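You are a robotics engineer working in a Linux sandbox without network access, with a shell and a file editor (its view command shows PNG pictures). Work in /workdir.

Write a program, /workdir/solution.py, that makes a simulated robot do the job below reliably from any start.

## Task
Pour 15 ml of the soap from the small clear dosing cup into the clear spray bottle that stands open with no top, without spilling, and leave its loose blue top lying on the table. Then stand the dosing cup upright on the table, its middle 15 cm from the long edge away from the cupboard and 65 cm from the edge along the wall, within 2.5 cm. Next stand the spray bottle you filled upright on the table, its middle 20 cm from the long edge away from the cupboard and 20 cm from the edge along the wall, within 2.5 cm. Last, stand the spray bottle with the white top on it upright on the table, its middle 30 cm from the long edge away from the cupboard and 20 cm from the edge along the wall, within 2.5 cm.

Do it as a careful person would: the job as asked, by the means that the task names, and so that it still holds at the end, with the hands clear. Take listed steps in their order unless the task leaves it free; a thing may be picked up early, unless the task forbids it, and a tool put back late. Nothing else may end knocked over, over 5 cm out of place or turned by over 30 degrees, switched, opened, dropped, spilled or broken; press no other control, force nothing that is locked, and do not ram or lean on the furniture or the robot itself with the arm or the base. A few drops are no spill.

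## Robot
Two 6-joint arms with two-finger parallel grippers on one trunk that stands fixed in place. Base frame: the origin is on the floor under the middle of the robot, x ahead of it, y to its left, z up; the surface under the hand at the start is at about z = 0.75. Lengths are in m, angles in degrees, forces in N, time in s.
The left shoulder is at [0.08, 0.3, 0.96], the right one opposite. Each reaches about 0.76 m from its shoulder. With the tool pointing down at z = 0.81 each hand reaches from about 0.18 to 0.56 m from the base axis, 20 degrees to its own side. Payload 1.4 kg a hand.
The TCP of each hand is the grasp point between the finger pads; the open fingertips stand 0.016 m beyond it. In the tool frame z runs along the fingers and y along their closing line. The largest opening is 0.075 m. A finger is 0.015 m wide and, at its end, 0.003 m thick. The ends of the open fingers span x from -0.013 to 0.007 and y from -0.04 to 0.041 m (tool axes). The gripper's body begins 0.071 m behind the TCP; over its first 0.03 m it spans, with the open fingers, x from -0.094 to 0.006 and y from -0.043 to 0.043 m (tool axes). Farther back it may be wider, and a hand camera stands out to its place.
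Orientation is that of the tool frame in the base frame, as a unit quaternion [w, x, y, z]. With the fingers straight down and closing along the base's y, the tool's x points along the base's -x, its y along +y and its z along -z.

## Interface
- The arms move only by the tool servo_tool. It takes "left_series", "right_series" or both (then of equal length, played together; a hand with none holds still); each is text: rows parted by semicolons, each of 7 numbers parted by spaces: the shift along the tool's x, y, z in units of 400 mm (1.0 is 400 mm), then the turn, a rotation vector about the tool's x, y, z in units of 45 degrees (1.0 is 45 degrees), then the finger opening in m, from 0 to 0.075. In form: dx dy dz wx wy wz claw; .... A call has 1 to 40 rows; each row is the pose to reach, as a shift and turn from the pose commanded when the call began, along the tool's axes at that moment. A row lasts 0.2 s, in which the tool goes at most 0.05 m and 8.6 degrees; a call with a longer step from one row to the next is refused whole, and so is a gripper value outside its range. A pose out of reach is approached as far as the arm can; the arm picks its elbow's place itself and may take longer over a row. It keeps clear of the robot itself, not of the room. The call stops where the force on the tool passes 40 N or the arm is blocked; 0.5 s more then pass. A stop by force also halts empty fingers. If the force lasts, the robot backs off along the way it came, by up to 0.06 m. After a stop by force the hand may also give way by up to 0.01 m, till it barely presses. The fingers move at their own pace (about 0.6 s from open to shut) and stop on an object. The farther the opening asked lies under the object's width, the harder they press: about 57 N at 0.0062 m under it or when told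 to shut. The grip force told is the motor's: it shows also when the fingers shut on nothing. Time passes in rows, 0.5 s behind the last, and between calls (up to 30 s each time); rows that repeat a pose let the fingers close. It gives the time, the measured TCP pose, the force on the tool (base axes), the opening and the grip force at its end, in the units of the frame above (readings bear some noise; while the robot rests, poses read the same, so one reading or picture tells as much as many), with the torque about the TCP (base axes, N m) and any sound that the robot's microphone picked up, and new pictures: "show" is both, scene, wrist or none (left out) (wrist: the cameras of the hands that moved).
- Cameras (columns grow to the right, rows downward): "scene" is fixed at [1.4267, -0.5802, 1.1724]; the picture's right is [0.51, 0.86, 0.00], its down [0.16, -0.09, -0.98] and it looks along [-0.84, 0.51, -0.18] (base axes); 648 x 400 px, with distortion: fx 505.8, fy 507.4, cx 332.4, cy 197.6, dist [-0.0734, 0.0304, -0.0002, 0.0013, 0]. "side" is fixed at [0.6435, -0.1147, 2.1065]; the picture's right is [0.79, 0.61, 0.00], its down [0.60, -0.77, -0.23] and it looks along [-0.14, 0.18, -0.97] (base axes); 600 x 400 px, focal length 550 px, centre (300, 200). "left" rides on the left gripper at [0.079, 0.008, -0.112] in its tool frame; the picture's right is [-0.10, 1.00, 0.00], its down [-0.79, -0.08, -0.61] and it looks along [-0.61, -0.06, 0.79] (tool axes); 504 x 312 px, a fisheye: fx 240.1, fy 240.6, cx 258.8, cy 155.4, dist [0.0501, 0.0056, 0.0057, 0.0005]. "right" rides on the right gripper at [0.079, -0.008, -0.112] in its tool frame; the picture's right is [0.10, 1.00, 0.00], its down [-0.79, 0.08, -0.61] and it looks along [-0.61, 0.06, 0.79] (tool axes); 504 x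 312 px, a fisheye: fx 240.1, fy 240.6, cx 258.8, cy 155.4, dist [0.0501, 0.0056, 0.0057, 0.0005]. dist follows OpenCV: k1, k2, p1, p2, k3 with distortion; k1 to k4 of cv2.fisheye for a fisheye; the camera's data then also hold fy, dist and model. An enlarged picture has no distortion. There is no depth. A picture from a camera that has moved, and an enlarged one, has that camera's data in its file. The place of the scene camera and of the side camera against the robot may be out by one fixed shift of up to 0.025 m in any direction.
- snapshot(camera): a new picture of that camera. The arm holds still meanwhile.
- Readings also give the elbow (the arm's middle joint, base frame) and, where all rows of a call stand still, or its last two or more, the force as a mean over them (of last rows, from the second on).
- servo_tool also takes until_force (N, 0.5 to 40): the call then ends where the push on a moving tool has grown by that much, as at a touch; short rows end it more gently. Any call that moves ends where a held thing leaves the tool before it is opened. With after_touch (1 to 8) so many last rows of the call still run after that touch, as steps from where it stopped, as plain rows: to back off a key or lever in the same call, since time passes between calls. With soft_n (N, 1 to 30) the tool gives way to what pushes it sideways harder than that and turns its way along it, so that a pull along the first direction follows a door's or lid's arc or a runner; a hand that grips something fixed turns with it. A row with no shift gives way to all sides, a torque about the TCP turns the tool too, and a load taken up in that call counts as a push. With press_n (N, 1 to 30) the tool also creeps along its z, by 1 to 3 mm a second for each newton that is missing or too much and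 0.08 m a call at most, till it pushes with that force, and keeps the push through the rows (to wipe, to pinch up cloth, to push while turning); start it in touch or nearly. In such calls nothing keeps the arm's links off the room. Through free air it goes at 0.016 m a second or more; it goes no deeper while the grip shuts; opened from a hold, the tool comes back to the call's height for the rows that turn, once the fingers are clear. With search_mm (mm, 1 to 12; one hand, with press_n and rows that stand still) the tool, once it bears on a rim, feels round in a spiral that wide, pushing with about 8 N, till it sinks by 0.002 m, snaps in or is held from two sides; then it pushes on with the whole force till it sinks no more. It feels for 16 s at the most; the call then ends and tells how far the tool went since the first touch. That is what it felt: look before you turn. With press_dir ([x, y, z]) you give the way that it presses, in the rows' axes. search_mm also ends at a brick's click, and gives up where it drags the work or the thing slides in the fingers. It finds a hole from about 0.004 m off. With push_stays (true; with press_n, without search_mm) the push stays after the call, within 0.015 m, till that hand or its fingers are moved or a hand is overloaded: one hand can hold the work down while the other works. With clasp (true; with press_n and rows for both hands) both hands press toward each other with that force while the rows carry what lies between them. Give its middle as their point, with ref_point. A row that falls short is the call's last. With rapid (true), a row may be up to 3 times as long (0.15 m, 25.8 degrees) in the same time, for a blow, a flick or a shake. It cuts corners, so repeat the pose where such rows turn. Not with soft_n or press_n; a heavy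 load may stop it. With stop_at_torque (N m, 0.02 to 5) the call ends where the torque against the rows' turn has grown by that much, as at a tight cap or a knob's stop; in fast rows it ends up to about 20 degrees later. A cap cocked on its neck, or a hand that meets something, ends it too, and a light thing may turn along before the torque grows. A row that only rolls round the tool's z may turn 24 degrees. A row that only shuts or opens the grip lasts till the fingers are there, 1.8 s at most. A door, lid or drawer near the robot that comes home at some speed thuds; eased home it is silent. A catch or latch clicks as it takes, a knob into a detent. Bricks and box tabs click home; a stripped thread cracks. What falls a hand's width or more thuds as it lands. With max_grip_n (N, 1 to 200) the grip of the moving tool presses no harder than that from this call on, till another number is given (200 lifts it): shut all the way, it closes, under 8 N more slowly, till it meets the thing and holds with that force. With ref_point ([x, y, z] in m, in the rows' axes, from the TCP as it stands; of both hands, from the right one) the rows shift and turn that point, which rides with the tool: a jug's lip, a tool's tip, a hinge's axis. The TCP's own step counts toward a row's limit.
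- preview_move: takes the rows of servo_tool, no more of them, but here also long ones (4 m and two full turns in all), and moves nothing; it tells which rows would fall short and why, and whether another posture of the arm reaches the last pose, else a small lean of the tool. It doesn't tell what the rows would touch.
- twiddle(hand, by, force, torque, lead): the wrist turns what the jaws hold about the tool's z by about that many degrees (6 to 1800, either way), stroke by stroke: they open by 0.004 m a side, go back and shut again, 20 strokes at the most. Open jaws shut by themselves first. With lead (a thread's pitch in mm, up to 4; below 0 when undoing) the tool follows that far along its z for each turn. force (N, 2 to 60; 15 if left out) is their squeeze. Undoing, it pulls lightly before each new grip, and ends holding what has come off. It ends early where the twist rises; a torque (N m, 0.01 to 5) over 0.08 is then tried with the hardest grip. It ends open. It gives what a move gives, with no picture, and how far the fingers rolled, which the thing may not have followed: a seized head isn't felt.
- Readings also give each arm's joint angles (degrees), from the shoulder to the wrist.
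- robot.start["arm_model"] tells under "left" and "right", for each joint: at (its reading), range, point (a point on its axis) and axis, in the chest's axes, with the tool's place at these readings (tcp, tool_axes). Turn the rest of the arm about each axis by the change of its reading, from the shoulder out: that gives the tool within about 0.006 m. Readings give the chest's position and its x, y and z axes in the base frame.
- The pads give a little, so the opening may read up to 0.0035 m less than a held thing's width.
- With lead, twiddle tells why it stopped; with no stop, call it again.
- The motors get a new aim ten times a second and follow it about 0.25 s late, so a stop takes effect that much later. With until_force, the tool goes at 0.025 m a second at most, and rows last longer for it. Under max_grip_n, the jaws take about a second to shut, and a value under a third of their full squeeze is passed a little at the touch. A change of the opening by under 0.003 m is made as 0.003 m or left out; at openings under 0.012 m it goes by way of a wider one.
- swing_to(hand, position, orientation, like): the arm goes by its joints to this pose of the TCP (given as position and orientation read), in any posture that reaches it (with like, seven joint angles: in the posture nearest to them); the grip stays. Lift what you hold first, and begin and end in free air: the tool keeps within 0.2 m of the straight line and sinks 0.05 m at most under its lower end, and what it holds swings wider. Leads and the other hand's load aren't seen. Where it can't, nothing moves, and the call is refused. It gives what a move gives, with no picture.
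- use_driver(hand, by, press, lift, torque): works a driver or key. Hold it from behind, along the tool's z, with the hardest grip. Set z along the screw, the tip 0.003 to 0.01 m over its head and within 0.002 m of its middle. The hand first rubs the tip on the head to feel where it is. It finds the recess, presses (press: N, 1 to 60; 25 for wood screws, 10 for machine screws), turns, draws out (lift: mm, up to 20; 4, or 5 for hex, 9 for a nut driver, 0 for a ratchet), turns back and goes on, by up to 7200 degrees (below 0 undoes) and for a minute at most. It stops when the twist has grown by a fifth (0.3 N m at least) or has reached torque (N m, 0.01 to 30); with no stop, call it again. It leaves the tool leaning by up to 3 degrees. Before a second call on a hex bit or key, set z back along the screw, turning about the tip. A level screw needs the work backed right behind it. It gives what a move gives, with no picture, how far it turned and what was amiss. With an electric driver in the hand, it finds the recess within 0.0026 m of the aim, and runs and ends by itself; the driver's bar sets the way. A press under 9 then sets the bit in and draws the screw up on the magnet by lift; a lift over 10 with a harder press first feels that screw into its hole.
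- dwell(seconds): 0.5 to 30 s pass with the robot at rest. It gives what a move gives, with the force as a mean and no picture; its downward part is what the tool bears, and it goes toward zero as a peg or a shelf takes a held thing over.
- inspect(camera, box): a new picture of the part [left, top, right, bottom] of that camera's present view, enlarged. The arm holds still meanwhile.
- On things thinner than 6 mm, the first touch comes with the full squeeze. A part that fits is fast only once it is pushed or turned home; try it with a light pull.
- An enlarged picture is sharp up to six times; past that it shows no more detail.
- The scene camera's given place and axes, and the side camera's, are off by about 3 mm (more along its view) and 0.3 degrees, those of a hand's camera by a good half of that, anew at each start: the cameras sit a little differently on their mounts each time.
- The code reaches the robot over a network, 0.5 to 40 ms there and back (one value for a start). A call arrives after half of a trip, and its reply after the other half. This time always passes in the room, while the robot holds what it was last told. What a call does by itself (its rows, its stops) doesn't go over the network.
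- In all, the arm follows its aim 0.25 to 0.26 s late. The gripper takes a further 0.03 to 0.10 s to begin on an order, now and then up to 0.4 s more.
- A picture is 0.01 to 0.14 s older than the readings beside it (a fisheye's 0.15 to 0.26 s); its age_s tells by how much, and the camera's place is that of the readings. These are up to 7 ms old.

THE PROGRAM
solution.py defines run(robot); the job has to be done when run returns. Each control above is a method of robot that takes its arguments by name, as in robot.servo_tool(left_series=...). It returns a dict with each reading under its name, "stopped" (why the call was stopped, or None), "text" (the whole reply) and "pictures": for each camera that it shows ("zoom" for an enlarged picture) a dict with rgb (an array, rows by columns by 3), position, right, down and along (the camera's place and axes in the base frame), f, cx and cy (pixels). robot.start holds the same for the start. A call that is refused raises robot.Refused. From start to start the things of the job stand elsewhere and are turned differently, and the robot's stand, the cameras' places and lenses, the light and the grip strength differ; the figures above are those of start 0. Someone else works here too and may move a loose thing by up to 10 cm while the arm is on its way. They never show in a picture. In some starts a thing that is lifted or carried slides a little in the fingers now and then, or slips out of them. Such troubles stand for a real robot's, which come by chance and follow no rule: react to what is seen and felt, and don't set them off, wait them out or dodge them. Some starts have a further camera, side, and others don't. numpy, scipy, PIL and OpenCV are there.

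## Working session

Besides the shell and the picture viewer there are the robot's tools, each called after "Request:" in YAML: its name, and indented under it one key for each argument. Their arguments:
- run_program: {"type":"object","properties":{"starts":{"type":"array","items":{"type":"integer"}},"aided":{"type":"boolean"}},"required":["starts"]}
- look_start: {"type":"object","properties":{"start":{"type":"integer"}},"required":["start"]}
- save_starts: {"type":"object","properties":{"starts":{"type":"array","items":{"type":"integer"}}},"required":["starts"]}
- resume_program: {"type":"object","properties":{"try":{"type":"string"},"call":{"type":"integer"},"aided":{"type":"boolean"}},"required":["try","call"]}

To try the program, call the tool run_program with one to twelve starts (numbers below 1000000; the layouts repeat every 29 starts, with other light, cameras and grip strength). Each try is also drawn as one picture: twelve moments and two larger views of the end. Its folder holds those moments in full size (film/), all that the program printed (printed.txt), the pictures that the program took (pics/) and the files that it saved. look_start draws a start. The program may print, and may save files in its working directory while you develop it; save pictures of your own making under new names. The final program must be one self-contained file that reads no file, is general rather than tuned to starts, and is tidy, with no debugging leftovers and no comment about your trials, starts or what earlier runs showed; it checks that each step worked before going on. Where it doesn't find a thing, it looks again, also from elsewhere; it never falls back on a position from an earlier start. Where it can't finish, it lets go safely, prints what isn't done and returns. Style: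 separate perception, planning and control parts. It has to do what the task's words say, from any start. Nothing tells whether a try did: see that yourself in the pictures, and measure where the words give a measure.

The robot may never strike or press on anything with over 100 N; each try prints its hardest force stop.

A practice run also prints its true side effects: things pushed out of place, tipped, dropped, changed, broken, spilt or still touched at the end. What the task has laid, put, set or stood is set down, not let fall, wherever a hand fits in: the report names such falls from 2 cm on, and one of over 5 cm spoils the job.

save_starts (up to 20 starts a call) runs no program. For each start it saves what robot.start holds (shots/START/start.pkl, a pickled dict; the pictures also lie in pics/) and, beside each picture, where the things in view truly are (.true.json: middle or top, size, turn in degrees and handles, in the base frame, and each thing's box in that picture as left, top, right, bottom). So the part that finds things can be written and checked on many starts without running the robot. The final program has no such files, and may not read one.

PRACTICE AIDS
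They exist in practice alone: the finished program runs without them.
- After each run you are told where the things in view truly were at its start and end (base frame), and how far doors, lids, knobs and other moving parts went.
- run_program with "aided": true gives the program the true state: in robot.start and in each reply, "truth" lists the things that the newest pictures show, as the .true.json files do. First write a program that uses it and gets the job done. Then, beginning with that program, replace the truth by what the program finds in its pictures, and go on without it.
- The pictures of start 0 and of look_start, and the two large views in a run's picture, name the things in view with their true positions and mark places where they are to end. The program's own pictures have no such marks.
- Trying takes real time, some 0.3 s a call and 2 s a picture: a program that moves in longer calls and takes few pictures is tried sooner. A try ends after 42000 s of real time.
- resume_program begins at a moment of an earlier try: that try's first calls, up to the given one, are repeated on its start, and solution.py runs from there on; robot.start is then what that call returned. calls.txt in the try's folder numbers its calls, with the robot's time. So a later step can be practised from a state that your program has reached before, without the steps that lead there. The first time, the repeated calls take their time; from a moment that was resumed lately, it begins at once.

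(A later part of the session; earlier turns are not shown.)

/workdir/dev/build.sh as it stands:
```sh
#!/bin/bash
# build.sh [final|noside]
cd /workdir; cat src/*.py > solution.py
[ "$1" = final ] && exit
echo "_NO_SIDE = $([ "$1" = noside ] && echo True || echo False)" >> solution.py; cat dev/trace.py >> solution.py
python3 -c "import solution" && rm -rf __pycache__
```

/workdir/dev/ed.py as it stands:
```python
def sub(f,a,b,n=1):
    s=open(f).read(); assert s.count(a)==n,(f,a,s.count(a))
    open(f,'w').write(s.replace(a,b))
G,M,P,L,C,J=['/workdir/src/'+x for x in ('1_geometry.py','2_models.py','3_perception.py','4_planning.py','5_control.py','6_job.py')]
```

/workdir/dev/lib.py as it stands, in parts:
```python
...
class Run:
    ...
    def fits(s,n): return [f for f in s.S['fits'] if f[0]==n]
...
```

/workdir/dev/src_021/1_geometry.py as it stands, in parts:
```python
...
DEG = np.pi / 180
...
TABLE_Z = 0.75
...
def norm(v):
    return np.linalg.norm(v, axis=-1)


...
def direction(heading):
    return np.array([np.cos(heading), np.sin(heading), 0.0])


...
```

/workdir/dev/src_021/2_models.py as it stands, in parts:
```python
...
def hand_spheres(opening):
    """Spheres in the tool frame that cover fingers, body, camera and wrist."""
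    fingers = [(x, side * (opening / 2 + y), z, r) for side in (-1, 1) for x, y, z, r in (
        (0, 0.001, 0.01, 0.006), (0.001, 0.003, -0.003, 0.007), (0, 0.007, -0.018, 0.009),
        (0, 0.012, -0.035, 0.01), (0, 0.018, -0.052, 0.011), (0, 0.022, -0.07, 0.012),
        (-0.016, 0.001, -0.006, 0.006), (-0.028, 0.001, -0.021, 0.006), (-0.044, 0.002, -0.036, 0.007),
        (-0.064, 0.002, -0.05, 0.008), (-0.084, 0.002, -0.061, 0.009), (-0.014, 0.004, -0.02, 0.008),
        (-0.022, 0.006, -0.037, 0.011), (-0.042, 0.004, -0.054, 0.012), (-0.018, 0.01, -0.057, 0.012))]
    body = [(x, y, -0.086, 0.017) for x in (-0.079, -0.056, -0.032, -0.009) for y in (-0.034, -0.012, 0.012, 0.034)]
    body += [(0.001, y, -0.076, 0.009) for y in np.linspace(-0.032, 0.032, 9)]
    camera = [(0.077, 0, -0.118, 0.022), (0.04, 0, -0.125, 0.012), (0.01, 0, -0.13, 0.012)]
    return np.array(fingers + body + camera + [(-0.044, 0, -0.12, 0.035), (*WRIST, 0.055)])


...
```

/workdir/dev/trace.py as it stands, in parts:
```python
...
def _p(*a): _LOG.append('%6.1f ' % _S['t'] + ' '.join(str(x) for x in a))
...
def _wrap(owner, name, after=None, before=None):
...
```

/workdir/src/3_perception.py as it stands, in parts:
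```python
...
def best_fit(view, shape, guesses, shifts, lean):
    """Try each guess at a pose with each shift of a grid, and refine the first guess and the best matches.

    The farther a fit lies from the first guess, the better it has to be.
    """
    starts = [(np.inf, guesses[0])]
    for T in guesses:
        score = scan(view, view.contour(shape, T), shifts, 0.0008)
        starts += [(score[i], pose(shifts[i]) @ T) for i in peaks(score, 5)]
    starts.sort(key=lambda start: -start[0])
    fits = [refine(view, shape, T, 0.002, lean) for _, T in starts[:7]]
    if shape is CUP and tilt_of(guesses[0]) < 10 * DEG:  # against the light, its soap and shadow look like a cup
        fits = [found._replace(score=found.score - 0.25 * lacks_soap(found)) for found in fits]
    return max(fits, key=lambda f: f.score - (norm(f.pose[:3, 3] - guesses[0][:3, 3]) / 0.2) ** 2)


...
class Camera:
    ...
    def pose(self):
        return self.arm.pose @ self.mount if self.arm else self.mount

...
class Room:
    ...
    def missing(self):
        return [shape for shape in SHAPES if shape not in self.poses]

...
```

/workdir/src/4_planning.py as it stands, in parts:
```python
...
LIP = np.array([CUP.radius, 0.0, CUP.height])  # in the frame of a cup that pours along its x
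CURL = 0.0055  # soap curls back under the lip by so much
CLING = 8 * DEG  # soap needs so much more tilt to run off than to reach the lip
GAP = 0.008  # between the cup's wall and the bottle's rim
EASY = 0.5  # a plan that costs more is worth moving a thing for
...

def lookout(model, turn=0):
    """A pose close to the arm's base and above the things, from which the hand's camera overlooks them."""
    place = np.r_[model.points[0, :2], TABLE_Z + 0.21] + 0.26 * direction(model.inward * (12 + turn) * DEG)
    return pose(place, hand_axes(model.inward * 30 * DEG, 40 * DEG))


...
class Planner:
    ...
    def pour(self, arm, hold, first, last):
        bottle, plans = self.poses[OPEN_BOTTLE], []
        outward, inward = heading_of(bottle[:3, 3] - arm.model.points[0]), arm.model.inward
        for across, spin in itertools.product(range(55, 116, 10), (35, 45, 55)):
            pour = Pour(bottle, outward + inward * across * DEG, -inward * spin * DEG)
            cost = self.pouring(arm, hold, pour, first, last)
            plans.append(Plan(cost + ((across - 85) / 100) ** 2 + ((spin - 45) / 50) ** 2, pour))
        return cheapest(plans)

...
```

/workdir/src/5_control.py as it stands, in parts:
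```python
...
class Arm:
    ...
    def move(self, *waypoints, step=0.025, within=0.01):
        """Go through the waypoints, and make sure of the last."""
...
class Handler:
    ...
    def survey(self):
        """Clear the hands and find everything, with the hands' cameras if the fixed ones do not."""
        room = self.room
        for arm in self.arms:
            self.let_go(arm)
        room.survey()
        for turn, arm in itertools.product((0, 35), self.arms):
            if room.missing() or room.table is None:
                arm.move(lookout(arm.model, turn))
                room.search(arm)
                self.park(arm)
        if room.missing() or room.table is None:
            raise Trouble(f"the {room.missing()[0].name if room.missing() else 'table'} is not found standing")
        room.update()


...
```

View /workdir/dev/a.png

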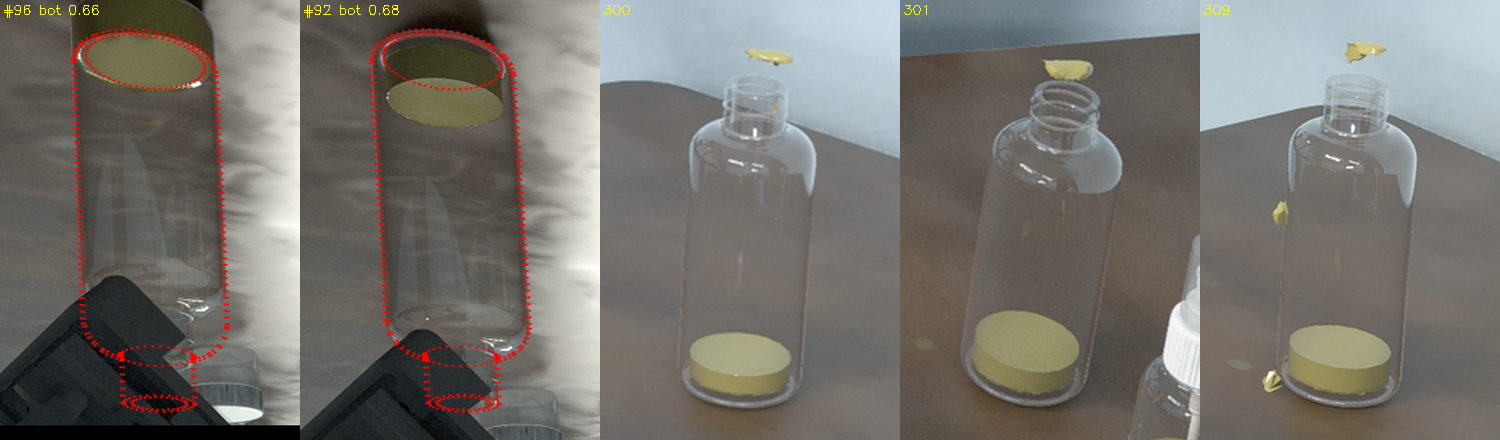

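```bash
cd /workdir/dev
python3 - <<'E'
from ed import *
sub(L,'''def lookout(model, turn=0):
    """A pose close to the arm's base and above the things, from which the hand's camera overlooks them."""
    place = np.r_[model.points[0, :2], TABLE_Z + 0.21] + 0.26 * direction(model.inward * (12 + turn) * DEG)
''','''def lookout(model, turn=12 * DEG, distance=0.26):
    """A pose close to the arm's base and above the things, from which the hand's camera overlooks them."""
    place = np.r_[model.points[0, :2], TABLE_Z + 0.21] + distance * direction(model.inward * turn)
''')
sub(C,'''        for turn, arm in itertools.product((0, 35), self.arms):
            if room.missing() or room.table is None:
                arm.move(lookout(arm.model, turn))
''','''        for post, arm in itertools.product([(), (42 * DEG, 0.33)], self.arms):
            if room.missing() or room.table is None:
                arm.move(lookout(arm.model, *post))
''')
sub(P,'''    return max(fits, key=lambda f: f.score - (norm(f.pose[:3, 3] - guesses[0][:3, 3]) / 0.2) ** 2)
''','''    return max(fits, key=lambda f: f.score + 0.05 * (f is fits[0]) - 25 * norm(f.pose[:3, 3] - guesses[0][:3, 3]) ** 2)
''')
sub(M,"(0, 0.001, 0.01, 0.006), (0.001, 0.003, -0.003, 0.007)","(0, 0.001, 0.011, 0.007), (0.001, 0.003, -0.003, 0.007)")
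sub(L,"CURL = 0.0055","CURL = 0.0065")
sub(L,"GAP = 0.008","GAP = 0.018")
sub(L,"(35, 45, 55))","(25, 35, 45))")
sub(L,"((spin - 45) / 50) ** 2","((spin - 25) / 60) ** 2")
E
cat >> trace.py <<'E'
_wrap(globals(), 'chosen', before=lambda p, why: isinstance(p.choice, Pour) and _p(' POUR spin %.0f heading %.0f' % (p.choice.spin / DEG, p.choice.heading / DEG)))
E
./build.sh && time python3 fake.py 2>&1 | cut -c1-125
```

```text
 0 Done.  t 127 pics 189 cpu 3 ml 14.9 spill 0.0 [0. 0. 0.] gap 5 table t72 (0.31, 'move the spray bottle with the white top'
 1 Done.  t 133 pics 174 cpu 4 ml 14.9 spill 0.0 [1. 0. 0.] gap 6 spra t114 (0.51, 'carry the dosing cup') dosi z0 open z0 sp
 2 Done.  t 163 pics 207 cpu 6 ml 14.9 spill 0.0 [0. 0. 0.] gap 6 spra t143 (0.54, 'carry the dosing cup') open z0 dosi z0 op
 3 Done.  t 135 pics 176 cpu 3 ml 14.9 spill 0.0 [0. 0. 0.] gap 6 open t101 (0.3, 'move the spray bottle with the white top')
 4 Done.  t 128 pics 190 cpu 3 ml 14.9 spill 0.0 [1. 0. 0.] gap 6 spra t109 (0.31, 'move the spray bottle with the white top'
 5 Done.  t 145 pics 180 cpu 3 ml 14.9 spill 0.0 [0. 1. 0.] gap 6 open t109 (1.49, 'carry the dosing cup') dosi z0 open z0 sp
 6 Done.  t 128 pics 187 cpu 3 ml 14.9 spill 0.0 [0. 0. 0.] gap 6 table t70 (0.31, 'move the spray bottle with the white top'
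 7 Done.  t 128 pics 184 cpu 3 ml 14.9 spill 0.0 [1. 0. 0.] gap 6 spra t109 (0.41, 'pour') dosi z0 open z0 spra z0
 8 Done.  t 132 pics 165 cpu 3 ml 14.9 spill 0.0 [1. 0. 0.] gap 6 spra t112 (0.49, 'carry the dosing cup') dosi z0 open z0 sp
 9 Done.  t 130 pics 181 cpu 3 ml 14.9 spill 0.0 [1. 0. 0.] gap 6 open t83 (0.3, 'move the spray bottle with the white top') 
10 Done.  t 127 pics 185 cpu 3 ml 14.9 spill 0.0 [1. 0. 0.] gap 6 open t81 (0.3, 'move the spray bottle with the white top') 
11 Done.  t 133 pics 176 cpu 3 ml 14.9 spill 0.0 [1. 0. 0.] gap 6 spra t114 (0.7, 'carry the dosing cup') dosi z0 open z0 spr
12 Done.  t 128 pics 177 cpu 3 ml 14.9 spill 0.0 [0. 0. 0.] gap 6 spra t108 (0.3, 'move the spray bottle with the white top')
13 Done.  t 134 pics 169 cpu 3 ml 14.9 spill 0.0 [1. 0. 0.] gap 6 spra t128 (0.3, 'move the spray bottle with the white top')
14 Done.  t 129 pics 180 cpu 3 ml 14.9 spill 0.0 [1. 0. 0.] gap 6 open t83 (0.3, 'move the spray bottle with the white top') 
15 Done.  t 130 pics 160 cpu 4 ml 14.9 spill 0.0 [0. 0. 0.] gap 6 spra t110 (0.38, 'carry the dosing cup') dosi z0 open z0 sp
16 Done.  t 130 pics 184 cpu 3 ml 14.9 spill 0.0 [1. 0. 0.] gap 6 spra t110 (0.3, 'move the spray bottle with the white top')
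17 Done.  t 134 pics 168 cpu 3 ml 14.9 spill 0.0 [1. 0. 0.] gap 6 spra t113 (0.34, 'pour') dosi z0 open z0 spra z0
18 Done.  t 130 pics 190 cpu 3 ml 14.9 spill 0.0 [1. 0. 0.] gap 6 table t72 (0.3, 'move the spray bottle with the white top')
19 Done.  t 129 pics 177 cpu 3 ml 14.9 spill 0.0 [1. 0. 0.] gap 6 spra t109 (0.3, 'move the spray bottle with the white top')
20 Done.  t 135 pics 183 cpu 3 ml 14.9 spill 0.0 [1. 0. 0.] gap 6 open t101 (0.4, 'carry the spray bottle with the white top'
21 Done.  t 142 pics 175 cpu 4 ml 14.9 spill 0.0 [1. 0. 0.] gap 5 open t107 (0.82, 'carry the open spray bottle') dosi z0 ope
22 Done.  t 161 pics 211 cpu 6 ml 14.9 spill 0.0 [1. 0. 0.] gap 6 spra t154 (0.3, 'move the spray bottle with the white top')
23 Done.  t 129 pics 187 cpu 3 ml 14.9 spill 0.0 [0. 0. 0.] gap 6 spra t123 (0.31, 'move the spray bottle with the white top'
24 Done.  t 131 pics 186 cpu 3 ml 14.9 spill 0.0 [1. 0. 0.] gap 5 open t83 (0.4, 'carry the spray bottle with the white top')
25 Done.  t 134 pics 180 cpu 4 ml 14.9 spill 0.0 [1. 0. 0.] gap 6 open t88 (0.5, 'carry the dosing cup') dosi z0 open z0 spra
26 Done.  t 134 pics 184 cpu 3 ml 14.9 spill 0.0 [0. 0. 0.] gap 5 table t70 (0.3, 'move the spray bottle with the white top')
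27 Done.  t 128 pics 184 cpu 3 ml 14.9 spill 0.0 [1. 0. 0.] gap 6 open t82 (0.3, 'move the spray bottle with the white top') 
28 Done.  t 133 pics 172 cpu 3 ml 14.9 spill 0.0 [0. 0. 0.] gap 6 open t99 (0.3, 'move the spray bottle with the white top') 
real	1m41.628s
user	1m40.737s
sys	0m0.346s
```

Request:
run_program:
  starts: [0,300,301,302,309,312,313,314,315,316,317,318]
  aided: true

```text
start 0: the program ran to its end; ended at 278 s after 296 calls; force stops 0; side effects: none; picture: runs/023_start0/film.png
truly, at the start (base frame, m): dosing cup middle [0.666, -0.089, 0.774], turned 141.0 degrees; tall spray bottle middle [0.491, 0.129, 0.803], turned 5.0 degrees; table top top [0.75, -0.125, 0.75], turned 0.0 degrees; slim spray bottle middle [0.55, 0.17, 0.795], turned 0.0 degrees; white spray button middle [0.55, 0.17, 0.859], slid to -0.0 (shut 0.0, open 0.005); spray hood middle [0.55, 0.17, 0.856], turned 0.0 degrees; spray top middle [0.55, 0.17, 0.803], turned 0.0 degrees; jar lid middle [0.64, -0.3, 0.779], turned 0.0 degrees; travel jar middle [0.64, -0.3, 0.766], turned 0.0 degrees; bottle cap middle [0.65, -0.43, 0.831], turned -85.0 degrees; medium travel bottle middle [0.65, -0.43, 0.793], turned -85.0 degrees; spray top middle [0.7, 0.182, 0.762], turned 0.0 degrees; bottle cap middle [0.74, -0.435, 0.831], turned -95.0 degrees; blue spray button middle [0.7, 0.119, 0.762], slid to -0.0 (shut 0.0, open 0.005); medium travel bottle middle [0.74, -0.435, 0.793], turned -95.0 degrees; sponge middle [0.77, -0.3, 0.766]
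truly, at the end (base frame, m): dosing cup middle [0.437, -0.15, 0.774], turned 178.0 degrees; tall spray bottle middle [0.485, 0.298, 0.803], turned 20.0 degrees; table top top [0.75, -0.125, 0.75], turned 0.0 degrees; slim spray bottle middle [0.583, 0.297, 0.795], turned 39.0 degrees; white spray button middle [0.583, 0.297, 0.859], slid to -0.0 (shut 0.0, open 0.005); spray hood middle [0.583, 0.297, 0.856], turned 39.0 degrees; spray top middle [0.583, 0.297, 0.803], turned 39.0 degrees; jar lid middle [0.64, -0.3, 0.779], turned 0.0 degrees; travel jar middle [0.64, -0.3, 0.766], turned 0.0 degrees; bottle cap middle [0.65, -0.43, 0.831], turned -85.0 degrees; medium travel bottle middle [0.65, -0.43, 0.793], turned -85.0 degrees
truly, parts that move: white spray button slides from 0 (shut) to 5 (open) mm: -0 at the start, -0 to -0 on the way, -0 at the end; blue spray button slides from 0 (shut) to 5 (open) mm: -0 at the start, -0 to -0 on the way, -0 at the end; pump swivel turns from 0 (shut) to 360 (open) degrees: 0 at the start, 0 to 0 on the way, 0 at the end; soap pump slides from 0 (shut) to 11 (open) mm: -0 at the start, -0 to -0 on the way, -0 at the end
Done.
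pictures 223 real 1731 cpu 99 []

start 300: the program ran to its end; ended at 229 s after 258 calls; force stops 0; side effects: none; picture: runs/023_start300/film.png
truly, at the start (base frame, m): dosing cup middle [0.594, -0.061, 0.774], turned 76.0 degrees; tall spray bottle middle [0.551, 0.007, 0.803], turned 0.0 degrees; table top top [0.75, -0.175, 0.75], turned 0.0 degrees; slim spray bottle middle [0.55, 0.12, 0.795], turned 0.0 degrees; white spray button middle [0.55, 0.12, 0.859], slid to -0.0 (shut 0.0, open 0.005); spray hood middle [0.55, 0.12, 0.856], turned 0.0 degrees; spray top middle [0.55, 0.12, 0.803], turned 0.0 degrees; jar lid middle [0.64, -0.35, 0.779], turned 0.0 degrees; travel jar middle [0.64, -0.35, 0.766], turned 0.0 degrees; bottle cap middle [0.65, -0.48, 0.831], turned -85.0 degrees; medium travel bottle middle [0.65, -0.48, 0.793], turned -85.0 degrees; spray top middle [0.7, 0.132, 0.762], turned 0.0 degrees; bottle cap middle [0.74, -0.485, 0.831], turned -95.0 degrees; sponge middle [0.77, -0.35, 0.766]; blue spray button middle [0.7, 0.069, 0.762], slid to -0.0 (shut 0.0, open 0.005); medium travel bottle middle [0.74, -0.485, 0.793], turned -95.0 degrees
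truly, at the end (base frame, m): dosing cup middle [0.439, -0.2, 0.774], turned 54.0 degrees; tall spray bottle middle [0.485, 0.25, 0.803], turned 8.0 degrees; table top top [0.75, -0.175, 0.75], turned 0.0 degrees; slim spray bottle middle [0.586, 0.25, 0.795], turned 39.0 degrees; white spray button middle [0.586, 0.25, 0.859], slid to -0.0 (shut 0.0, open 0.005); spray hood middle [0.586, 0.25, 0.856], turned 39.0 degrees; spray top middle [0.586, 0.25, 0.803], turned 39.0 degrees; jar lid middle [0.64, -0.35, 0.779], turned 0.0 degrees; travel jar middle [0.64, -0.35, 0.766], turned 0.0 degrees; bottle cap middle [0.65, -0.48, 0.831], turned -85.0 degrees; medium travel bottle middle [0.65, -0.48, 0.793], turned -85.0 degrees
truly, parts that move: white spray button slides from 0 (shut) to 5 (open) mm: -0 at the start, -0 to -0 on the way, -0 at the end; blue spray button slides from 0 (shut) to 5 (open) mm: -0 at the start, -0 to -0 on the way, -0 at the end; pump swivel turns from 0 (shut) to 360 (open) degrees: 0 at the start, 0 to 0 on the way, 0 at the end; soap pump slides from 0 (shut) to 11 (open) mm: -0 at the start, -0 to -0 on the way, -0 at the end
Done.
pictures 192 real 1811 cpu 83 []

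start 301: the program ran to its end; ended at 318 s after 256 calls; force stops 0; side effects: something was spilt; picture: runs/023_start301/film.png
truly, at the start (base frame, m): dosing cup middle [0.605, -0.063, 0.774], turned -10.0 degrees; tall spray bottle middle [0.449, 0.071, 0.803], turned -1.0 degrees; table top top [0.75, -0.125, 0.75], turned 0.0 degrees; slim spray bottle middle [0.55, 0.17, 0.795], turned 0.0 degrees; white spray button middle [0.55, 0.17, 0.859], slid to -0.0 (shut 0.0, open 0.005); spray hood middle [0.55, 0.17, 0.856], turned 0.0 degrees; spray top middle [0.55, 0.17, 0.803], turned 0.0 degrees; jar lid middle [0.64, -0.3, 0.779], turned 0.0 degrees; travel jar middle [0.64, -0.3, 0.766], turned 0.0 degrees; bottle cap middle [0.65, -0.43, 0.831], turned -85.0 degrees; medium travel bottle middle [0.65, -0.43, 0.793], turned -85.0 degrees; spray top middle [0.7, 0.182, 0.762], turned 0.0 degrees; bottle cap middle [0.74, -0.435, 0.831], turned -95.0 degrees; blue spray button middle [0.7, 0.119, 0.762], slid to -0.0 (shut 0.0, open 0.005); medium travel bottle middle [0.74, -0.435, 0.793], turned -95.0 degrees; sponge middle [0.77, -0.3, 0.766]
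truly, at the end (base frame, m): dosing cup middle [0.436, -0.147, 0.774], turned 24.0 degrees; tall spray bottle middle [0.485, 0.299, 0.803], turned 31.0 degrees; table top top [0.75, -0.125, 0.75], turned 0.0 degrees; slim spray bottle middle [0.582, 0.301, 0.795], turned -8.0 degrees; white spray button middle [0.582, 0.301, 0.859], slid to -0.0 (shut 0.0, open 0.005); spray hood middle [0.582, 0.301, 0.856], turned -8.0 degrees; spray top middle [0.582, 0.301, 0.803], turned -8.0 degrees; jar lid middle [0.64, -0.3, 0.779], turned 0.0 degrees; travel jar middle [0.64, -0.3, 0.766], turned 0.0 degrees; bottle cap middle [0.65, -0.43, 0.831], turned -85.0 degrees; medium travel bottle middle [0.65, -0.43, 0.793], turned -85.0 degrees
truly, parts that move: white spray button slides from 0 (shut) to 5 (open) mm: -0 at the start, -0 to -0 on the way, -0 at the end; blue spray button slides from 0 (shut) to 5 (open) mm: -0 at the start, -0 to -0 on the way, -0 at the end; pump swivel turns from 0 (shut) to 360 (open) degrees: 0 at the start, 0 to 0 on the way, 0 at the end; soap pump slides from 0 (shut) to 11 (open) mm: -0 at the start, -0 to -0 on the way, -0 at the end
Done.
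pictures 192 real 1973 cpu 91 []

start 302: the program ran to its end; ended at 424 s after 339 calls; force stops 0; side effects: something was spilt; picture: runs/023_start302/film.png
truly, at the start (base frame, m): dosing cup middle [0.619, -0.033, 0.774], turned 177.0 degrees; tall spray bottle middle [0.483, -0.034, 0.803], turned -42.0 degrees; table top top [0.75, -0.175, 0.75], turned 0.0 degrees; slim spray bottle middle [0.55, 0.12, 0.795], turned 0.0 degrees; white spray button middle [0.55, 0.12, 0.859], slid to -0.0 (shut 0.0, open 0.005); spray hood middle [0.55, 0.12, 0.856], turned 0.0 degrees; spray top middle [0.55, 0.12, 0.803], turned 0.0 degrees; jar lid middle [0.64, -0.35, 0.779], turned 0.0 degrees; travel jar middle [0.64, -0.35, 0.766], turned 0.0 degrees; bottle cap middle [0.65, -0.48, 0.831], turned -85.0 degrees; medium travel bottle middle [0.65, -0.48, 0.793], turned -85.0 degrees; spray top middle [0.7, 0.132, 0.762], turned 0.0 degrees; bottle cap middle [0.74, -0.485, 0.831], turned -95.0 degrees; sponge middle [0.77, -0.35, 0.766]; medium travel bottle middle [0.74, -0.485, 0.793], turned -95.0 degrees; blue spray button middle [0.7, 0.069, 0.762], slid to -0.0 (shut 0.0, open 0.005)
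truly, at the end (base frame, m): dosing cup middle [0.437, -0.197, 0.774], turned 163.0 degrees; tall spray bottle middle [0.488, 0.251, 0.803], turned -3.0 degrees; table top top [0.75, -0.175, 0.75], turned 0.0 degrees; slim spray bottle middle [0.583, 0.251, 0.795], turned 39.0 degrees; white spray button middle [0.583, 0.251, 0.859], slid to -0.0 (shut 0.0, open 0.005); spray hood middle [0.583, 0.251, 0.856], turned 39.0 degrees; spray top middle [0.583, 0.251, 0.803], turned 39.0 degrees; jar lid middle [0.64, -0.35, 0.779], turned 0.0 degrees; travel jar middle [0.64, -0.35, 0.766], turned 0.0 degrees; bottle cap middle [0.65, -0.48, 0.831], turned -85.0 degrees; medium travel bottle middle [0.65, -0.48, 0.793], turned -85.0 degrees; spray top middle [0.7, 0.132, 0.762], turned 0.0 degrees
truly, parts that move: white spray button slides from 0 (shut) to 5 (open) mm: -0 at the start, -0 to -0 on the way, -0 at the end; blue spray button slides from 0 (shut) to 5 (open) mm: -0 at the start, -0 to -0 on the way, -0 at the end; pump swivel turns from 0 (shut) to 360 (open) degrees: 0 at the start, 0 to 0 on the way, 0 at the end; soap pump slides from 0 (shut) to 11 (open) mm: -0 at the start, -0 to -0 on the way, -0 at the end
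Starting over: the cup is not seen over the bottle.
Done.
pictures 251 real 2229 cpu 111 []

start 309: the program ran to its end; ended at 222 s after 227 calls; force stops 0; side effects: none; picture: runs/023_start309/film.png
truly, at the start (base frame, m): dosing cup middle [0.539, -0.107, 0.774], turned -19.0 degrees; tall spray bottle middle [0.447, -0.042, 0.803], turned -23.0 degrees; table top top [0.8, -0.175, 0.75], turned 0.0 degrees; slim spray bottle middle [0.6, 0.12, 0.795], turned 0.0 degrees; white spray button middle [0.6, 0.12, 0.859], slid to -0.0 (shut 0.0, open 0.005); spray hood middle [0.6, 0.12, 0.856], turned 0.0 degrees; spray top middle [0.6, 0.12, 0.803], turned 0.0 degrees; jar lid middle [0.69, -0.35, 0.779], turned 0.0 degrees; travel jar middle [0.69, -0.35, 0.766], turned 0.0 degrees; bottle cap middle [0.7, -0.48, 0.831], turned -85.0 degrees; medium travel bottle middle [0.7, -0.48, 0.793], turned -85.0 degrees; spray top middle [0.75, 0.132, 0.762], turned 0.0 degrees; bottle cap middle [0.79, -0.485, 0.831], turned -95.0 degrees; blue spray button middle [0.75, 0.069, 0.762], slid to -0.0 (shut 0.0, open 0.005); sponge middle [0.82, -0.35, 0.766]; medium travel bottle middle [0.79, -0.485, 0.793], turned -95.0 degrees
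truly, at the end (base frame, m): dosing cup middle [0.498, -0.2, 0.774], turned -60.0 degrees; tall spray bottle middle [0.539, 0.251, 0.803], turned 8.0 degrees; table top top [0.8, -0.175, 0.75], turned 0.0 degrees; slim spray bottle middle [0.637, 0.248, 0.795], turned 31.0 degrees; white spray button middle [0.637, 0.248, 0.859], slid to -0.0 (shut 0.0, open 0.005); spray hood middle [0.637, 0.248, 0.856], turned 31.0 degrees; spray top middle [0.637, 0.248, 0.803], turned 31.0 degrees; jar lid middle [0.69, -0.35, 0.779], turned 0.0 degrees; travel jar middle [0.69, -0.35, 0.766], turned 0.0 degrees
truly, parts that move: white spray button slides from 0 (shut) to 5 (open) mm: -0 at the start, -0 to -0 on the way, -0 at the end; blue spray button slides from 0 (shut) to 5 (open) mm: -0 at the start, -0 to -0 on the way, -0 at the end; pump swivel turns from 0 (shut) to 360 (open) degrees: 0 at the start, 0 to 0 on the way, 0 at the end; soap pump slides from 0 (shut) to 11 (open) mm: -0 at the start, -0 to -0 on the way, -0 at the end
Done.
pictures 164 real 1587 cpu 77 []

start 312: the program ran to its end; ended at 281 s after 280 calls; force stops 0; side effects: none; picture: runs/023_start312/film.png
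truly, at the start (base frame, m): dosing cup middle [0.712, -0.206, 0.774], turned -6.0 degrees; tall spray bottle middle [0.648, -0.015, 0.803], turned -166.0 degrees; table top top [0.8, -0.175, 0.75], turned 0.0 degrees; slim spray bottle middle [0.6, 0.12, 0.795], turned 0.0 degrees; white spray button middle [0.6, 0.12, 0.859], slid to -0.0 (shut 0.0, open 0.005); spray hood middle [0.6, 0.12, 0.856], turned 0.0 degrees; spray top middle [0.6, 0.12, 0.803], turned 0.0 degrees; jar lid middle [0.69, -0.35, 0.779], turned 0.0 degrees; travel jar middle [0.69, -0.35, 0.766], turned 0.0 degrees; bottle cap middle [0.7, -0.48, 0.831], turned -85.0 degrees; medium travel bottle middle [0.7, -0.48, 0.793], turned -85.0 degrees; spray top middle [0.75, 0.132, 0.762], turned 0.0 degrees; bottle cap middle [0.79, -0.485, 0.831], turned -95.0 degrees; blue spray button middle [0.75, 0.069, 0.762], slid to -0.0 (shut 0.0, open 0.005); sponge middle [0.82, -0.35, 0.766]; medium travel bottle middle [0.79, -0.485, 0.793], turned -95.0 degrees
truly, at the end (base frame, m): dosing cup middle [0.487, -0.197, 0.774], turned -34.0 degrees; tall spray bottle middle [0.54, 0.249, 0.803], turned -142.0 degrees; table top top [0.8, -0.175, 0.75], turned 0.0 degrees; slim spray bottle middle [0.638, 0.249, 0.795], turned 38.0 degrees; white spray button middle [0.638, 0.249, 0.859], slid to -0.0 (shut 0.0, open 0.005); spray hood middle [0.638, 0.249, 0.856], turned 38.0 degrees; spray top middle [0.638, 0.249, 0.803], turned 38.0 degrees; jar lid middle [0.69, -0.35, 0.779], turned 0.0 degrees
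truly, parts that move: white spray button slides from 0 (shut) to 5 (open) mm: -0 at the start, -0 to -0 on the way, -0 at the end; blue spray button slides from 0 (shut) to 5 (open) mm: -0 at the start, -0 to -0 on the way, -0 at the end; pump swivel turns from 0 (shut) to 360 (open) degrees: 0 at the start, 0 to 0 on the way, 0 at the end; soap pump slides from 0 (shut) to 11 (open) mm: -0 at the start, -0 to -0 on the way, -0 at the end
Done.
pictures 198 real 1883 cpu 99 []

start 313: the program ran to its end; ended at 321 s after 251 calls; force stops 0; side effects: none; picture: runs/023_start313/film.png
truly, at the start (base frame, m): dosing cup middle [0.589, -0.204, 0.774], turned -73.0 degrees; tall spray bottle middle [0.52, 0.064, 0.803], turned -36.0 degrees; table top top [0.75, -0.125, 0.75], turned 0.0 degrees; slim spray bottle middle [0.55, 0.17, 0.795], turned 0.0 degrees; white spray button middle [0.55, 0.17, 0.859], slid to -0.0 (shut 0.0, open 0.005); spray hood middle [0.55, 0.17, 0.856], turned 0.0 degrees; spray top middle [0.55, 0.17, 0.803], turned 0.0 degrees; jar lid middle [0.64, -0.3, 0.779], turned 0.0 degrees; travel jar middle [0.64, -0.3, 0.766], turned 0.0 degrees; bottle cap middle [0.65, -0.43, 0.831], turned -85.0 degrees; medium travel bottle middle [0.65, -0.43, 0.793], turned -85.0 degrees; spray top middle [0.7, 0.182, 0.762], turned 0.0 degrees; bottle cap middle [0.74, -0.435, 0.831], turned -95.0 degrees; blue spray button middle [0.7, 0.119, 0.762], slid to -0.0 (shut 0.0, open 0.005); medium travel bottle middle [0.74, -0.435, 0.793], turned -95.0 degrees; sponge middle [0.77, -0.3, 0.766]
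truly, at the end (base frame, m): dosing cup middle [0.436, -0.145, 0.774], turned -85.0 degrees; tall spray bottle middle [0.489, 0.301, 0.803], turned -15.0 degrees; table top top [0.75, -0.125, 0.75], turned 0.0 degrees; slim spray bottle middle [0.586, 0.303, 0.795], turned -8.0 degrees; white spray button middle [0.586, 0.303, 0.859], slid to -0.0 (shut 0.0, open 0.005); spray hood middle [0.586, 0.303, 0.856], turned -8.0 degrees; spray top middle [0.586, 0.303, 0.803], turned -8.0 degrees; jar lid middle [0.64, -0.3, 0.779], turned 0.0 degrees; travel jar middle [0.64, -0.3, 0.766], turned 0.0 degrees; bottle cap middle [0.65, -0.43, 0.831], turned -85.0 degrees; medium travel bottle middle [0.65, -0.43, 0.793], turned -85.0 degrees; spray top middle [0.7, 0.182, 0.762], turned 0.0 degrees; blue spray button middle [0.7, 0.119, 0.762], slid to -0.0 (shut 0.0, open 0.005)
truly, parts that move: white spray button slides from 0 (shut) to 5 (open) mm: -0 at the start, -0 to -0 on the way, -0 at the end; blue spray button slides from 0 (shut) to 5 (open) mm: -0 at the start, -0 to -0 on the way, -0 at the end; pump swivel turns from 0 (shut) to 360 (open) degrees: 0 at the start, 0 to 0 on the way, 0 at the end; soap pump slides from 0 (shut) to 11 (open) mm: -0 at the start, -0 to -0 on the way, -0 at the end
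Done.
pictures 191 real 1848 cpu 82 [' 259.2 SLIPPED']

start 314: the program ran to its end; ended at 340 s after 253 calls; force stops 0; side effects: none; picture: runs/023_start314/film.png
truly, at the start (base frame, m): dosing cup middle [0.529, -0.115, 0.774], turned 29.0 degrees; tall spray bottle middle [0.426, -0.014, 0.803], turned 178.0 degrees; table top top [0.85, -0.175, 0.75], turned 0.0 degrees; slim spray bottle middle [0.65, 0.12, 0.795], turned 0.0 degrees; white spray button middle [0.65, 0.12, 0.859], slid to -0.0 (shut 0.0, open 0.005); spray hood middle [0.65, 0.12, 0.856], turned 0.0 degrees; spray top middle [0.65, 0.12, 0.803], turned 0.0 degrees; jar lid middle [0.74, -0.35, 0.779], turned 0.0 degrees; travel jar middle [0.74, -0.35, 0.766], turned 0.0 degrees; bottle cap middle [0.75, -0.48, 0.831], turned -85.0 degrees; medium travel bottle middle [0.75, -0.48, 0.793], turned -85.0 degrees
truly, at the end (base frame, m): dosing cup middle [0.543, -0.196, 0.774], turned 11.0 degrees; tall spray bottle middle [0.582, 0.251, 0.803], turned -149.0 degrees; table top top [0.85, -0.175, 0.75], turned 0.0 degrees; slim spray bottle middle [0.683, 0.247, 0.795], turned -10.0 degrees; white spray button middle [0.683, 0.247, 0.859], slid to -0.0 (shut 0.0, open 0.005); spray hood middle [0.683, 0.247, 0.856], turned -10.0 degrees; spray top middle [0.683, 0.247, 0.803], turned -10.0 degrees
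truly, parts that move: white spray button slides from 0 (shut) to 5 (open) mm: -0 at the start, -0 to -0 on the way, -0 at the end; blue spray button slides from 0 (shut) to 5 (open) mm: -0 at the start, -0 to -0 on the way, -0 at the end; pump swivel turns from 0 (shut) to 360 (open) degrees: 0 at the start, 0 to 0 on the way, 0 at the end; soap pump slides from 0 (shut) to 11 (open) mm: -0 at the start, -0 to -0 on the way, -0 at the end
Done.
pictures 190 real 1630 cpu 86 []

start 315: the program ran to its end; ended at 332 s after 243 calls; force stops 0; side effects: none; picture: runs/023_start315/film.png
truly, at the start (base frame, m): dosing cup middle [0.49, -0.15, 0.774], turned -51.0 degrees; tall spray bottle middle [0.42, 0.032, 0.803], turned 115.0 degrees; table top top [0.75, -0.175, 0.75], turned 0.0 degrees; slim spray bottle middle [0.55, 0.12, 0.795], turned 0.0 degrees; white spray button middle [0.55, 0.12, 0.859], slid to -0.0 (shut 0.0, open 0.005); spray hood middle [0.55, 0.12, 0.856], turned 0.0 degrees; spray top middle [0.55, 0.12, 0.803], turned 0.0 degrees; jar lid middle [0.64, -0.35, 0.779], turned 0.0 degrees; travel jar middle [0.64, -0.35, 0.766], turned 0.0 degrees; bottle cap middle [0.65, -0.48, 0.831], turned -85.0 degrees; medium travel bottle middle [0.65, -0.48, 0.793], turned -85.0 degrees; spray top middle [0.7, 0.132, 0.762], turned 0.0 degrees; bottle cap middle [0.74, -0.485, 0.831], turned -95.0 degrees; sponge middle [0.77, -0.35, 0.766]; medium travel bottle middle [0.74, -0.485, 0.793], turned -95.0 degrees; blue spray button middle [0.7, 0.069, 0.762], slid to -0.0 (shut 0.0, open 0.005)
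truly, at the end (base frame, m): dosing cup middle [0.436, -0.201, 0.774], turned -56.0 degrees; tall spray bottle middle [0.486, 0.257, 0.803], turned 152.0 degrees; table top top [0.75, -0.175, 0.75], turned 0.0 degrees; slim spray bottle middle [0.582, 0.256, 0.795], turned -8.0 degrees; white spray button middle [0.582, 0.256, 0.859], slid to -0.0 (shut 0.0, open 0.005); spray hood middle [0.582, 0.256, 0.856], turned -8.0 degrees; spray top middle [0.582, 0.256, 0.803], turned -8.0 degrees; jar lid middle [0.64, -0.35, 0.779], turned 0.0 degrees; travel jar middle [0.64, -0.35, 0.766], turned 0.0 degrees; bottle cap middle [0.65, -0.48, 0.831], turned -85.0 degrees; medium travel bottle middle [0.65, -0.48, 0.793], turned -85.0 degrees
truly, parts that move: white spray button slides from 0 (shut) to 5 (open) mm: -0 at the start, -0 to -0 on the way, -0 at the end; blue spray button slides from 0 (shut) to 5 (open) mm: -0 at the start, -0 to -0 on the way, -0 at the end; pump swivel turns from 0 (shut) to 360 (open) degrees: 0 at the start, 0 to 0 on the way, 0 at the end; soap pump slides from 0 (shut) to 11 (open) mm: -0 at the start, -0 to -0 on the way, -0 at the end
Done.
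pictures 179 real 1732 cpu 81 [' 132.9 SLIPPED']

start 316: the program ran to its end; ended at 231 s after 254 calls; force stops 0; side effects: none; picture: runs/023_start316/film.png
truly, at the start (base frame, m): dosing cup middle [0.675, -0.224, 0.774], turned 90.0 degrees; tall spray bottle middle [0.606, -0.039, 0.803], turned 59.0 degrees; table top top [0.8, -0.175, 0.75], turned 0.0 degrees; slim spray bottle middle [0.6, 0.12, 0.795], turned 0.0 degrees; white spray button middle [0.6, 0.12, 0.859], slid to -0.0 (shut 0.0, open 0.005); spray hood middle [0.6, 0.12, 0.856], turned 0.0 degrees; spray top middle [0.6, 0.12, 0.803], turned 0.0 degrees; jar lid middle [0.69, -0.35, 0.779], turned 0.0 degrees; travel jar middle [0.69, -0.35, 0.766], turned 0.0 degrees; bottle cap middle [0.7, -0.48, 0.831], turned -85.0 degrees; medium travel bottle middle [0.7, -0.48, 0.793], turned -85.0 degrees; spray top middle [0.75, 0.132, 0.762], turned 0.0 degrees; bottle cap middle [0.79, -0.485, 0.831], turned -95.0 degrees; blue spray button middle [0.75, 0.069, 0.762], slid to -0.0 (shut 0.0, open 0.005); sponge middle [0.82, -0.35, 0.766]; medium travel bottle middle [0.79, -0.485, 0.793], turned -95.0 degrees
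truly, at the end (base frame, m): dosing cup middle [0.487, -0.195, 0.774], turned 125.0 degrees; tall spray bottle middle [0.531, 0.254, 0.803], turned 91.0 degrees; table top top [0.8, -0.175, 0.75], turned 0.0 degrees; slim spray bottle middle [0.636, 0.252, 0.795], turned 37.0 degrees; white spray button middle [0.636, 0.252, 0.859], slid to -0.0 (shut 0.0, open 0.005); spray hood middle [0.636, 0.252, 0.856], turned 37.0 degrees; spray top middle [0.636, 0.252, 0.803], turned 37.0 degrees; jar lid middle [0.69, -0.35, 0.779], turned 0.0 degrees; travel jar middle [0.69, -0.35, 0.766], turned 0.0 degrees
truly, parts that move: white spray button slides from 0 (shut) to 5 (open) mm: -0 at the start, -0 to -0 on the way, -0 at the end; blue spray button slides from 0 (shut) to 5 (open) mm: -0 at the start, -0 to -0 on the way, -0 at the end; pump swivel turns from 0 (shut) to 360 (open) degrees: 0 at the start, 0 to 0 on the way, 0 at the end; soap pump slides from 0 (shut) to 11 (open) mm: -0 at the start, -0 to -0 on the way, -0 at the end
Done.
pictures 187 real 1784 cpu 83 [' 180.1 SLIPPED', ' 216.9 SLIPPED']

start 317: the program did not end by itself; ended at 33 s after 33 calls; force stops 0; side effects: none; picture: runs/023_start317/film.png
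truly, at the start (base frame, m): dosing cup middle [0.641, -0.117, 0.774], turned 122.0 degrees; tall spray bottle middle [0.55, -0.022, 0.803], turned -16.0 degrees; table top top [0.75, -0.175, 0.75], turned 0.0 degrees; slim spray bottle middle [0.55, 0.12, 0.795], turned 0.0 degrees; white spray button middle [0.55, 0.12, 0.859], slid to -0.0 (shut 0.0, open 0.005); spray hood middle [0.55, 0.12, 0.856], turned 0.0 degrees; spray top middle [0.55, 0.12, 0.803], turned 0.0 degrees; jar lid middle [0.64, -0.35, 0.779], turned 0.0 degrees; travel jar middle [0.64, -0.35, 0.766], turned 0.0 degrees; bottle cap middle [0.65, -0.48, 0.831], turned -85.0 degrees; medium travel bottle middle [0.65, -0.48, 0.793], turned -85.0 degrees; spray top middle [0.7, 0.132, 0.762], turned 0.0 degrees; bottle cap middle [0.74, -0.485, 0.831], turned -95.0 degrees; sponge middle [0.77, -0.35, 0.766]; blue spray button middle [0.7, 0.069, 0.762], slid to -0.0 (shut 0.0, open 0.005); medium travel bottle middle [0.74, -0.485, 0.793], turned -95.0 degrees
truly, at the end (base frame, m): dosing cup middle [0.641, -0.117, 0.774], turned 122.0 degrees; tall spray bottle middle [0.55, -0.022, 0.803], turned -16.0 degrees; table top top [0.75, -0.175, 0.75], turned 0.0 degrees; slim spray bottle middle [0.55, 0.12, 0.795], turned 0.0 degrees; white spray button middle [0.55, 0.12, 0.859], slid to -0.0 (shut 0.0, open 0.005); spray hood middle [0.55, 0.12, 0.856], turned 0.0 degrees; spray top middle [0.55, 0.12, 0.803], turned 0.0 degrees; jar lid middle [0.64, -0.35, 0.779], turned 0.0 degrees; travel jar middle [0.64, -0.35, 0.766], turned 0.0 degrees; bottle cap middle [0.65, -0.48, 0.831], turned -85.0 degrees; medium travel bottle middle [0.65, -0.48, 0.793], turned -85.0 degrees
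truly, parts that move: white spray button slides from 0 (shut) to 5 (open) mm: -0 at the start, -0 to -0 on the way, -0 at the end; blue spray button slides from 0 (shut) to 5 (open) mm: -0 at the start, -0 to -0 on the way, -0 at the end

start 318: the program ran to its end; ended at 320 s after 240 calls; force stops 0; side effects: none; picture: runs/023_start318/film.png
truly, at the start (base frame, m): dosing cup middle [0.481, -0.274, 0.774], turned -56.0 degrees; tall spray bottle middle [0.459, -0.08, 0.803], turned -63.0 degrees; table top top [0.7, -0.175, 0.75], turned 0.0 degrees; slim spray bottle middle [0.5, 0.12, 0.795], turned 0.0 degrees; white spray button middle [0.5, 0.12, 0.859], slid to -0.0 (shut 0.0, open 0.005); spray hood middle [0.5, 0.12, 0.856], turned 0.0 degrees; spray top middle [0.5, 0.12, 0.803], turned 0.0 degrees; jar lid middle [0.59, -0.35, 0.779], turned 0.0 degrees; travel jar middle [0.59, -0.35, 0.766], turned 0.0 degrees; bottle cap middle [0.6, -0.48, 0.831], turned -85.0 degrees; medium travel bottle middle [0.6, -0.48, 0.793], turned -85.0 degrees; sponge middle [0.72, -0.35, 0.766]; spray top middle [0.65, 0.132, 0.762], turned 0.0 degrees; bottle cap middle [0.69, -0.485, 0.831], turned -95.0 degrees; medium travel bottle middle [0.69, -0.485, 0.793], turned -95.0 degrees; blue spray button middle [0.65, 0.069, 0.762], slid to -0.0 (shut 0.0, open 0.005)
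truly, at the end (base frame, m): dosing cup middle [0.388, -0.194, 0.774], turned 2.0 degrees; tall spray bottle middle [0.442, 0.251, 0.803], turned 0.0 degrees; table top top [0.7, -0.175, 0.75], turned 0.0 degrees; slim spray bottle middle [0.538, 0.25, 0.795], turned 7.0 degrees; white spray button middle [0.538, 0.25, 0.859], slid to -0.0 (shut 0.0, open 0.005); spray hood middle [0.538, 0.25, 0.856], turned 7.0 degrees; spray top middle [0.538, 0.25, 0.803], turned 7.0 degrees; jar lid middle [0.59, -0.35, 0.779], turned 0.0 degrees; travel jar middle [0.59, -0.35, 0.766], turned 0.0 degrees; bottle cap middle [0.6, -0.48, 0.831], turned -85.0 degrees; medium travel bottle middle [0.6, -0.48, 0.793], turned -85.0 degrees; spray top middle [0.65, 0.132, 0.762], turned 0.0 degrees; blue spray button middle [0.65, 0.069, 0.762], slid to -0.0 (shut 0.0, open 0.005)
truly, parts that move: white spray button slides from 0 (shut) to 5 (open) mm: -0 at the start, -0 to -0 on the way, -0 at the end; blue spray button slides from 0 (shut) to 5 (open) mm: -0 at the start, -0 to -0 on the way, -0 at the end; pump swivel turns from 0 (shut) to 360 (open) degrees: 0 at the start, 0 to 0 on the way, 0 at the end; soap pump slides from 0 (shut) to 11 (open) mm: -0 at the start, -0 to -0 on the way, -0 at the end
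Done.
pictures 177 real 1829 cpu 80 []
```

```bash
cd /workdir && ls && ls runs | tail -30
```

```text
dev
pics
runs
shots
solution.py
src
start0
021_start20
021_start21
021_start247
021_start3
021_start5
021_start9
022_start294
022_start296
022_start297
022_start298
022_start300
022_start301
022_start302
022_start303
022_start306
022_start307
022_start308
022_start309
023_start0
023_start300
023_start301
023_start302
023_start309
023_start312
023_start313
023_start314
023_start315
023_start316
023_start317
023_start318
```

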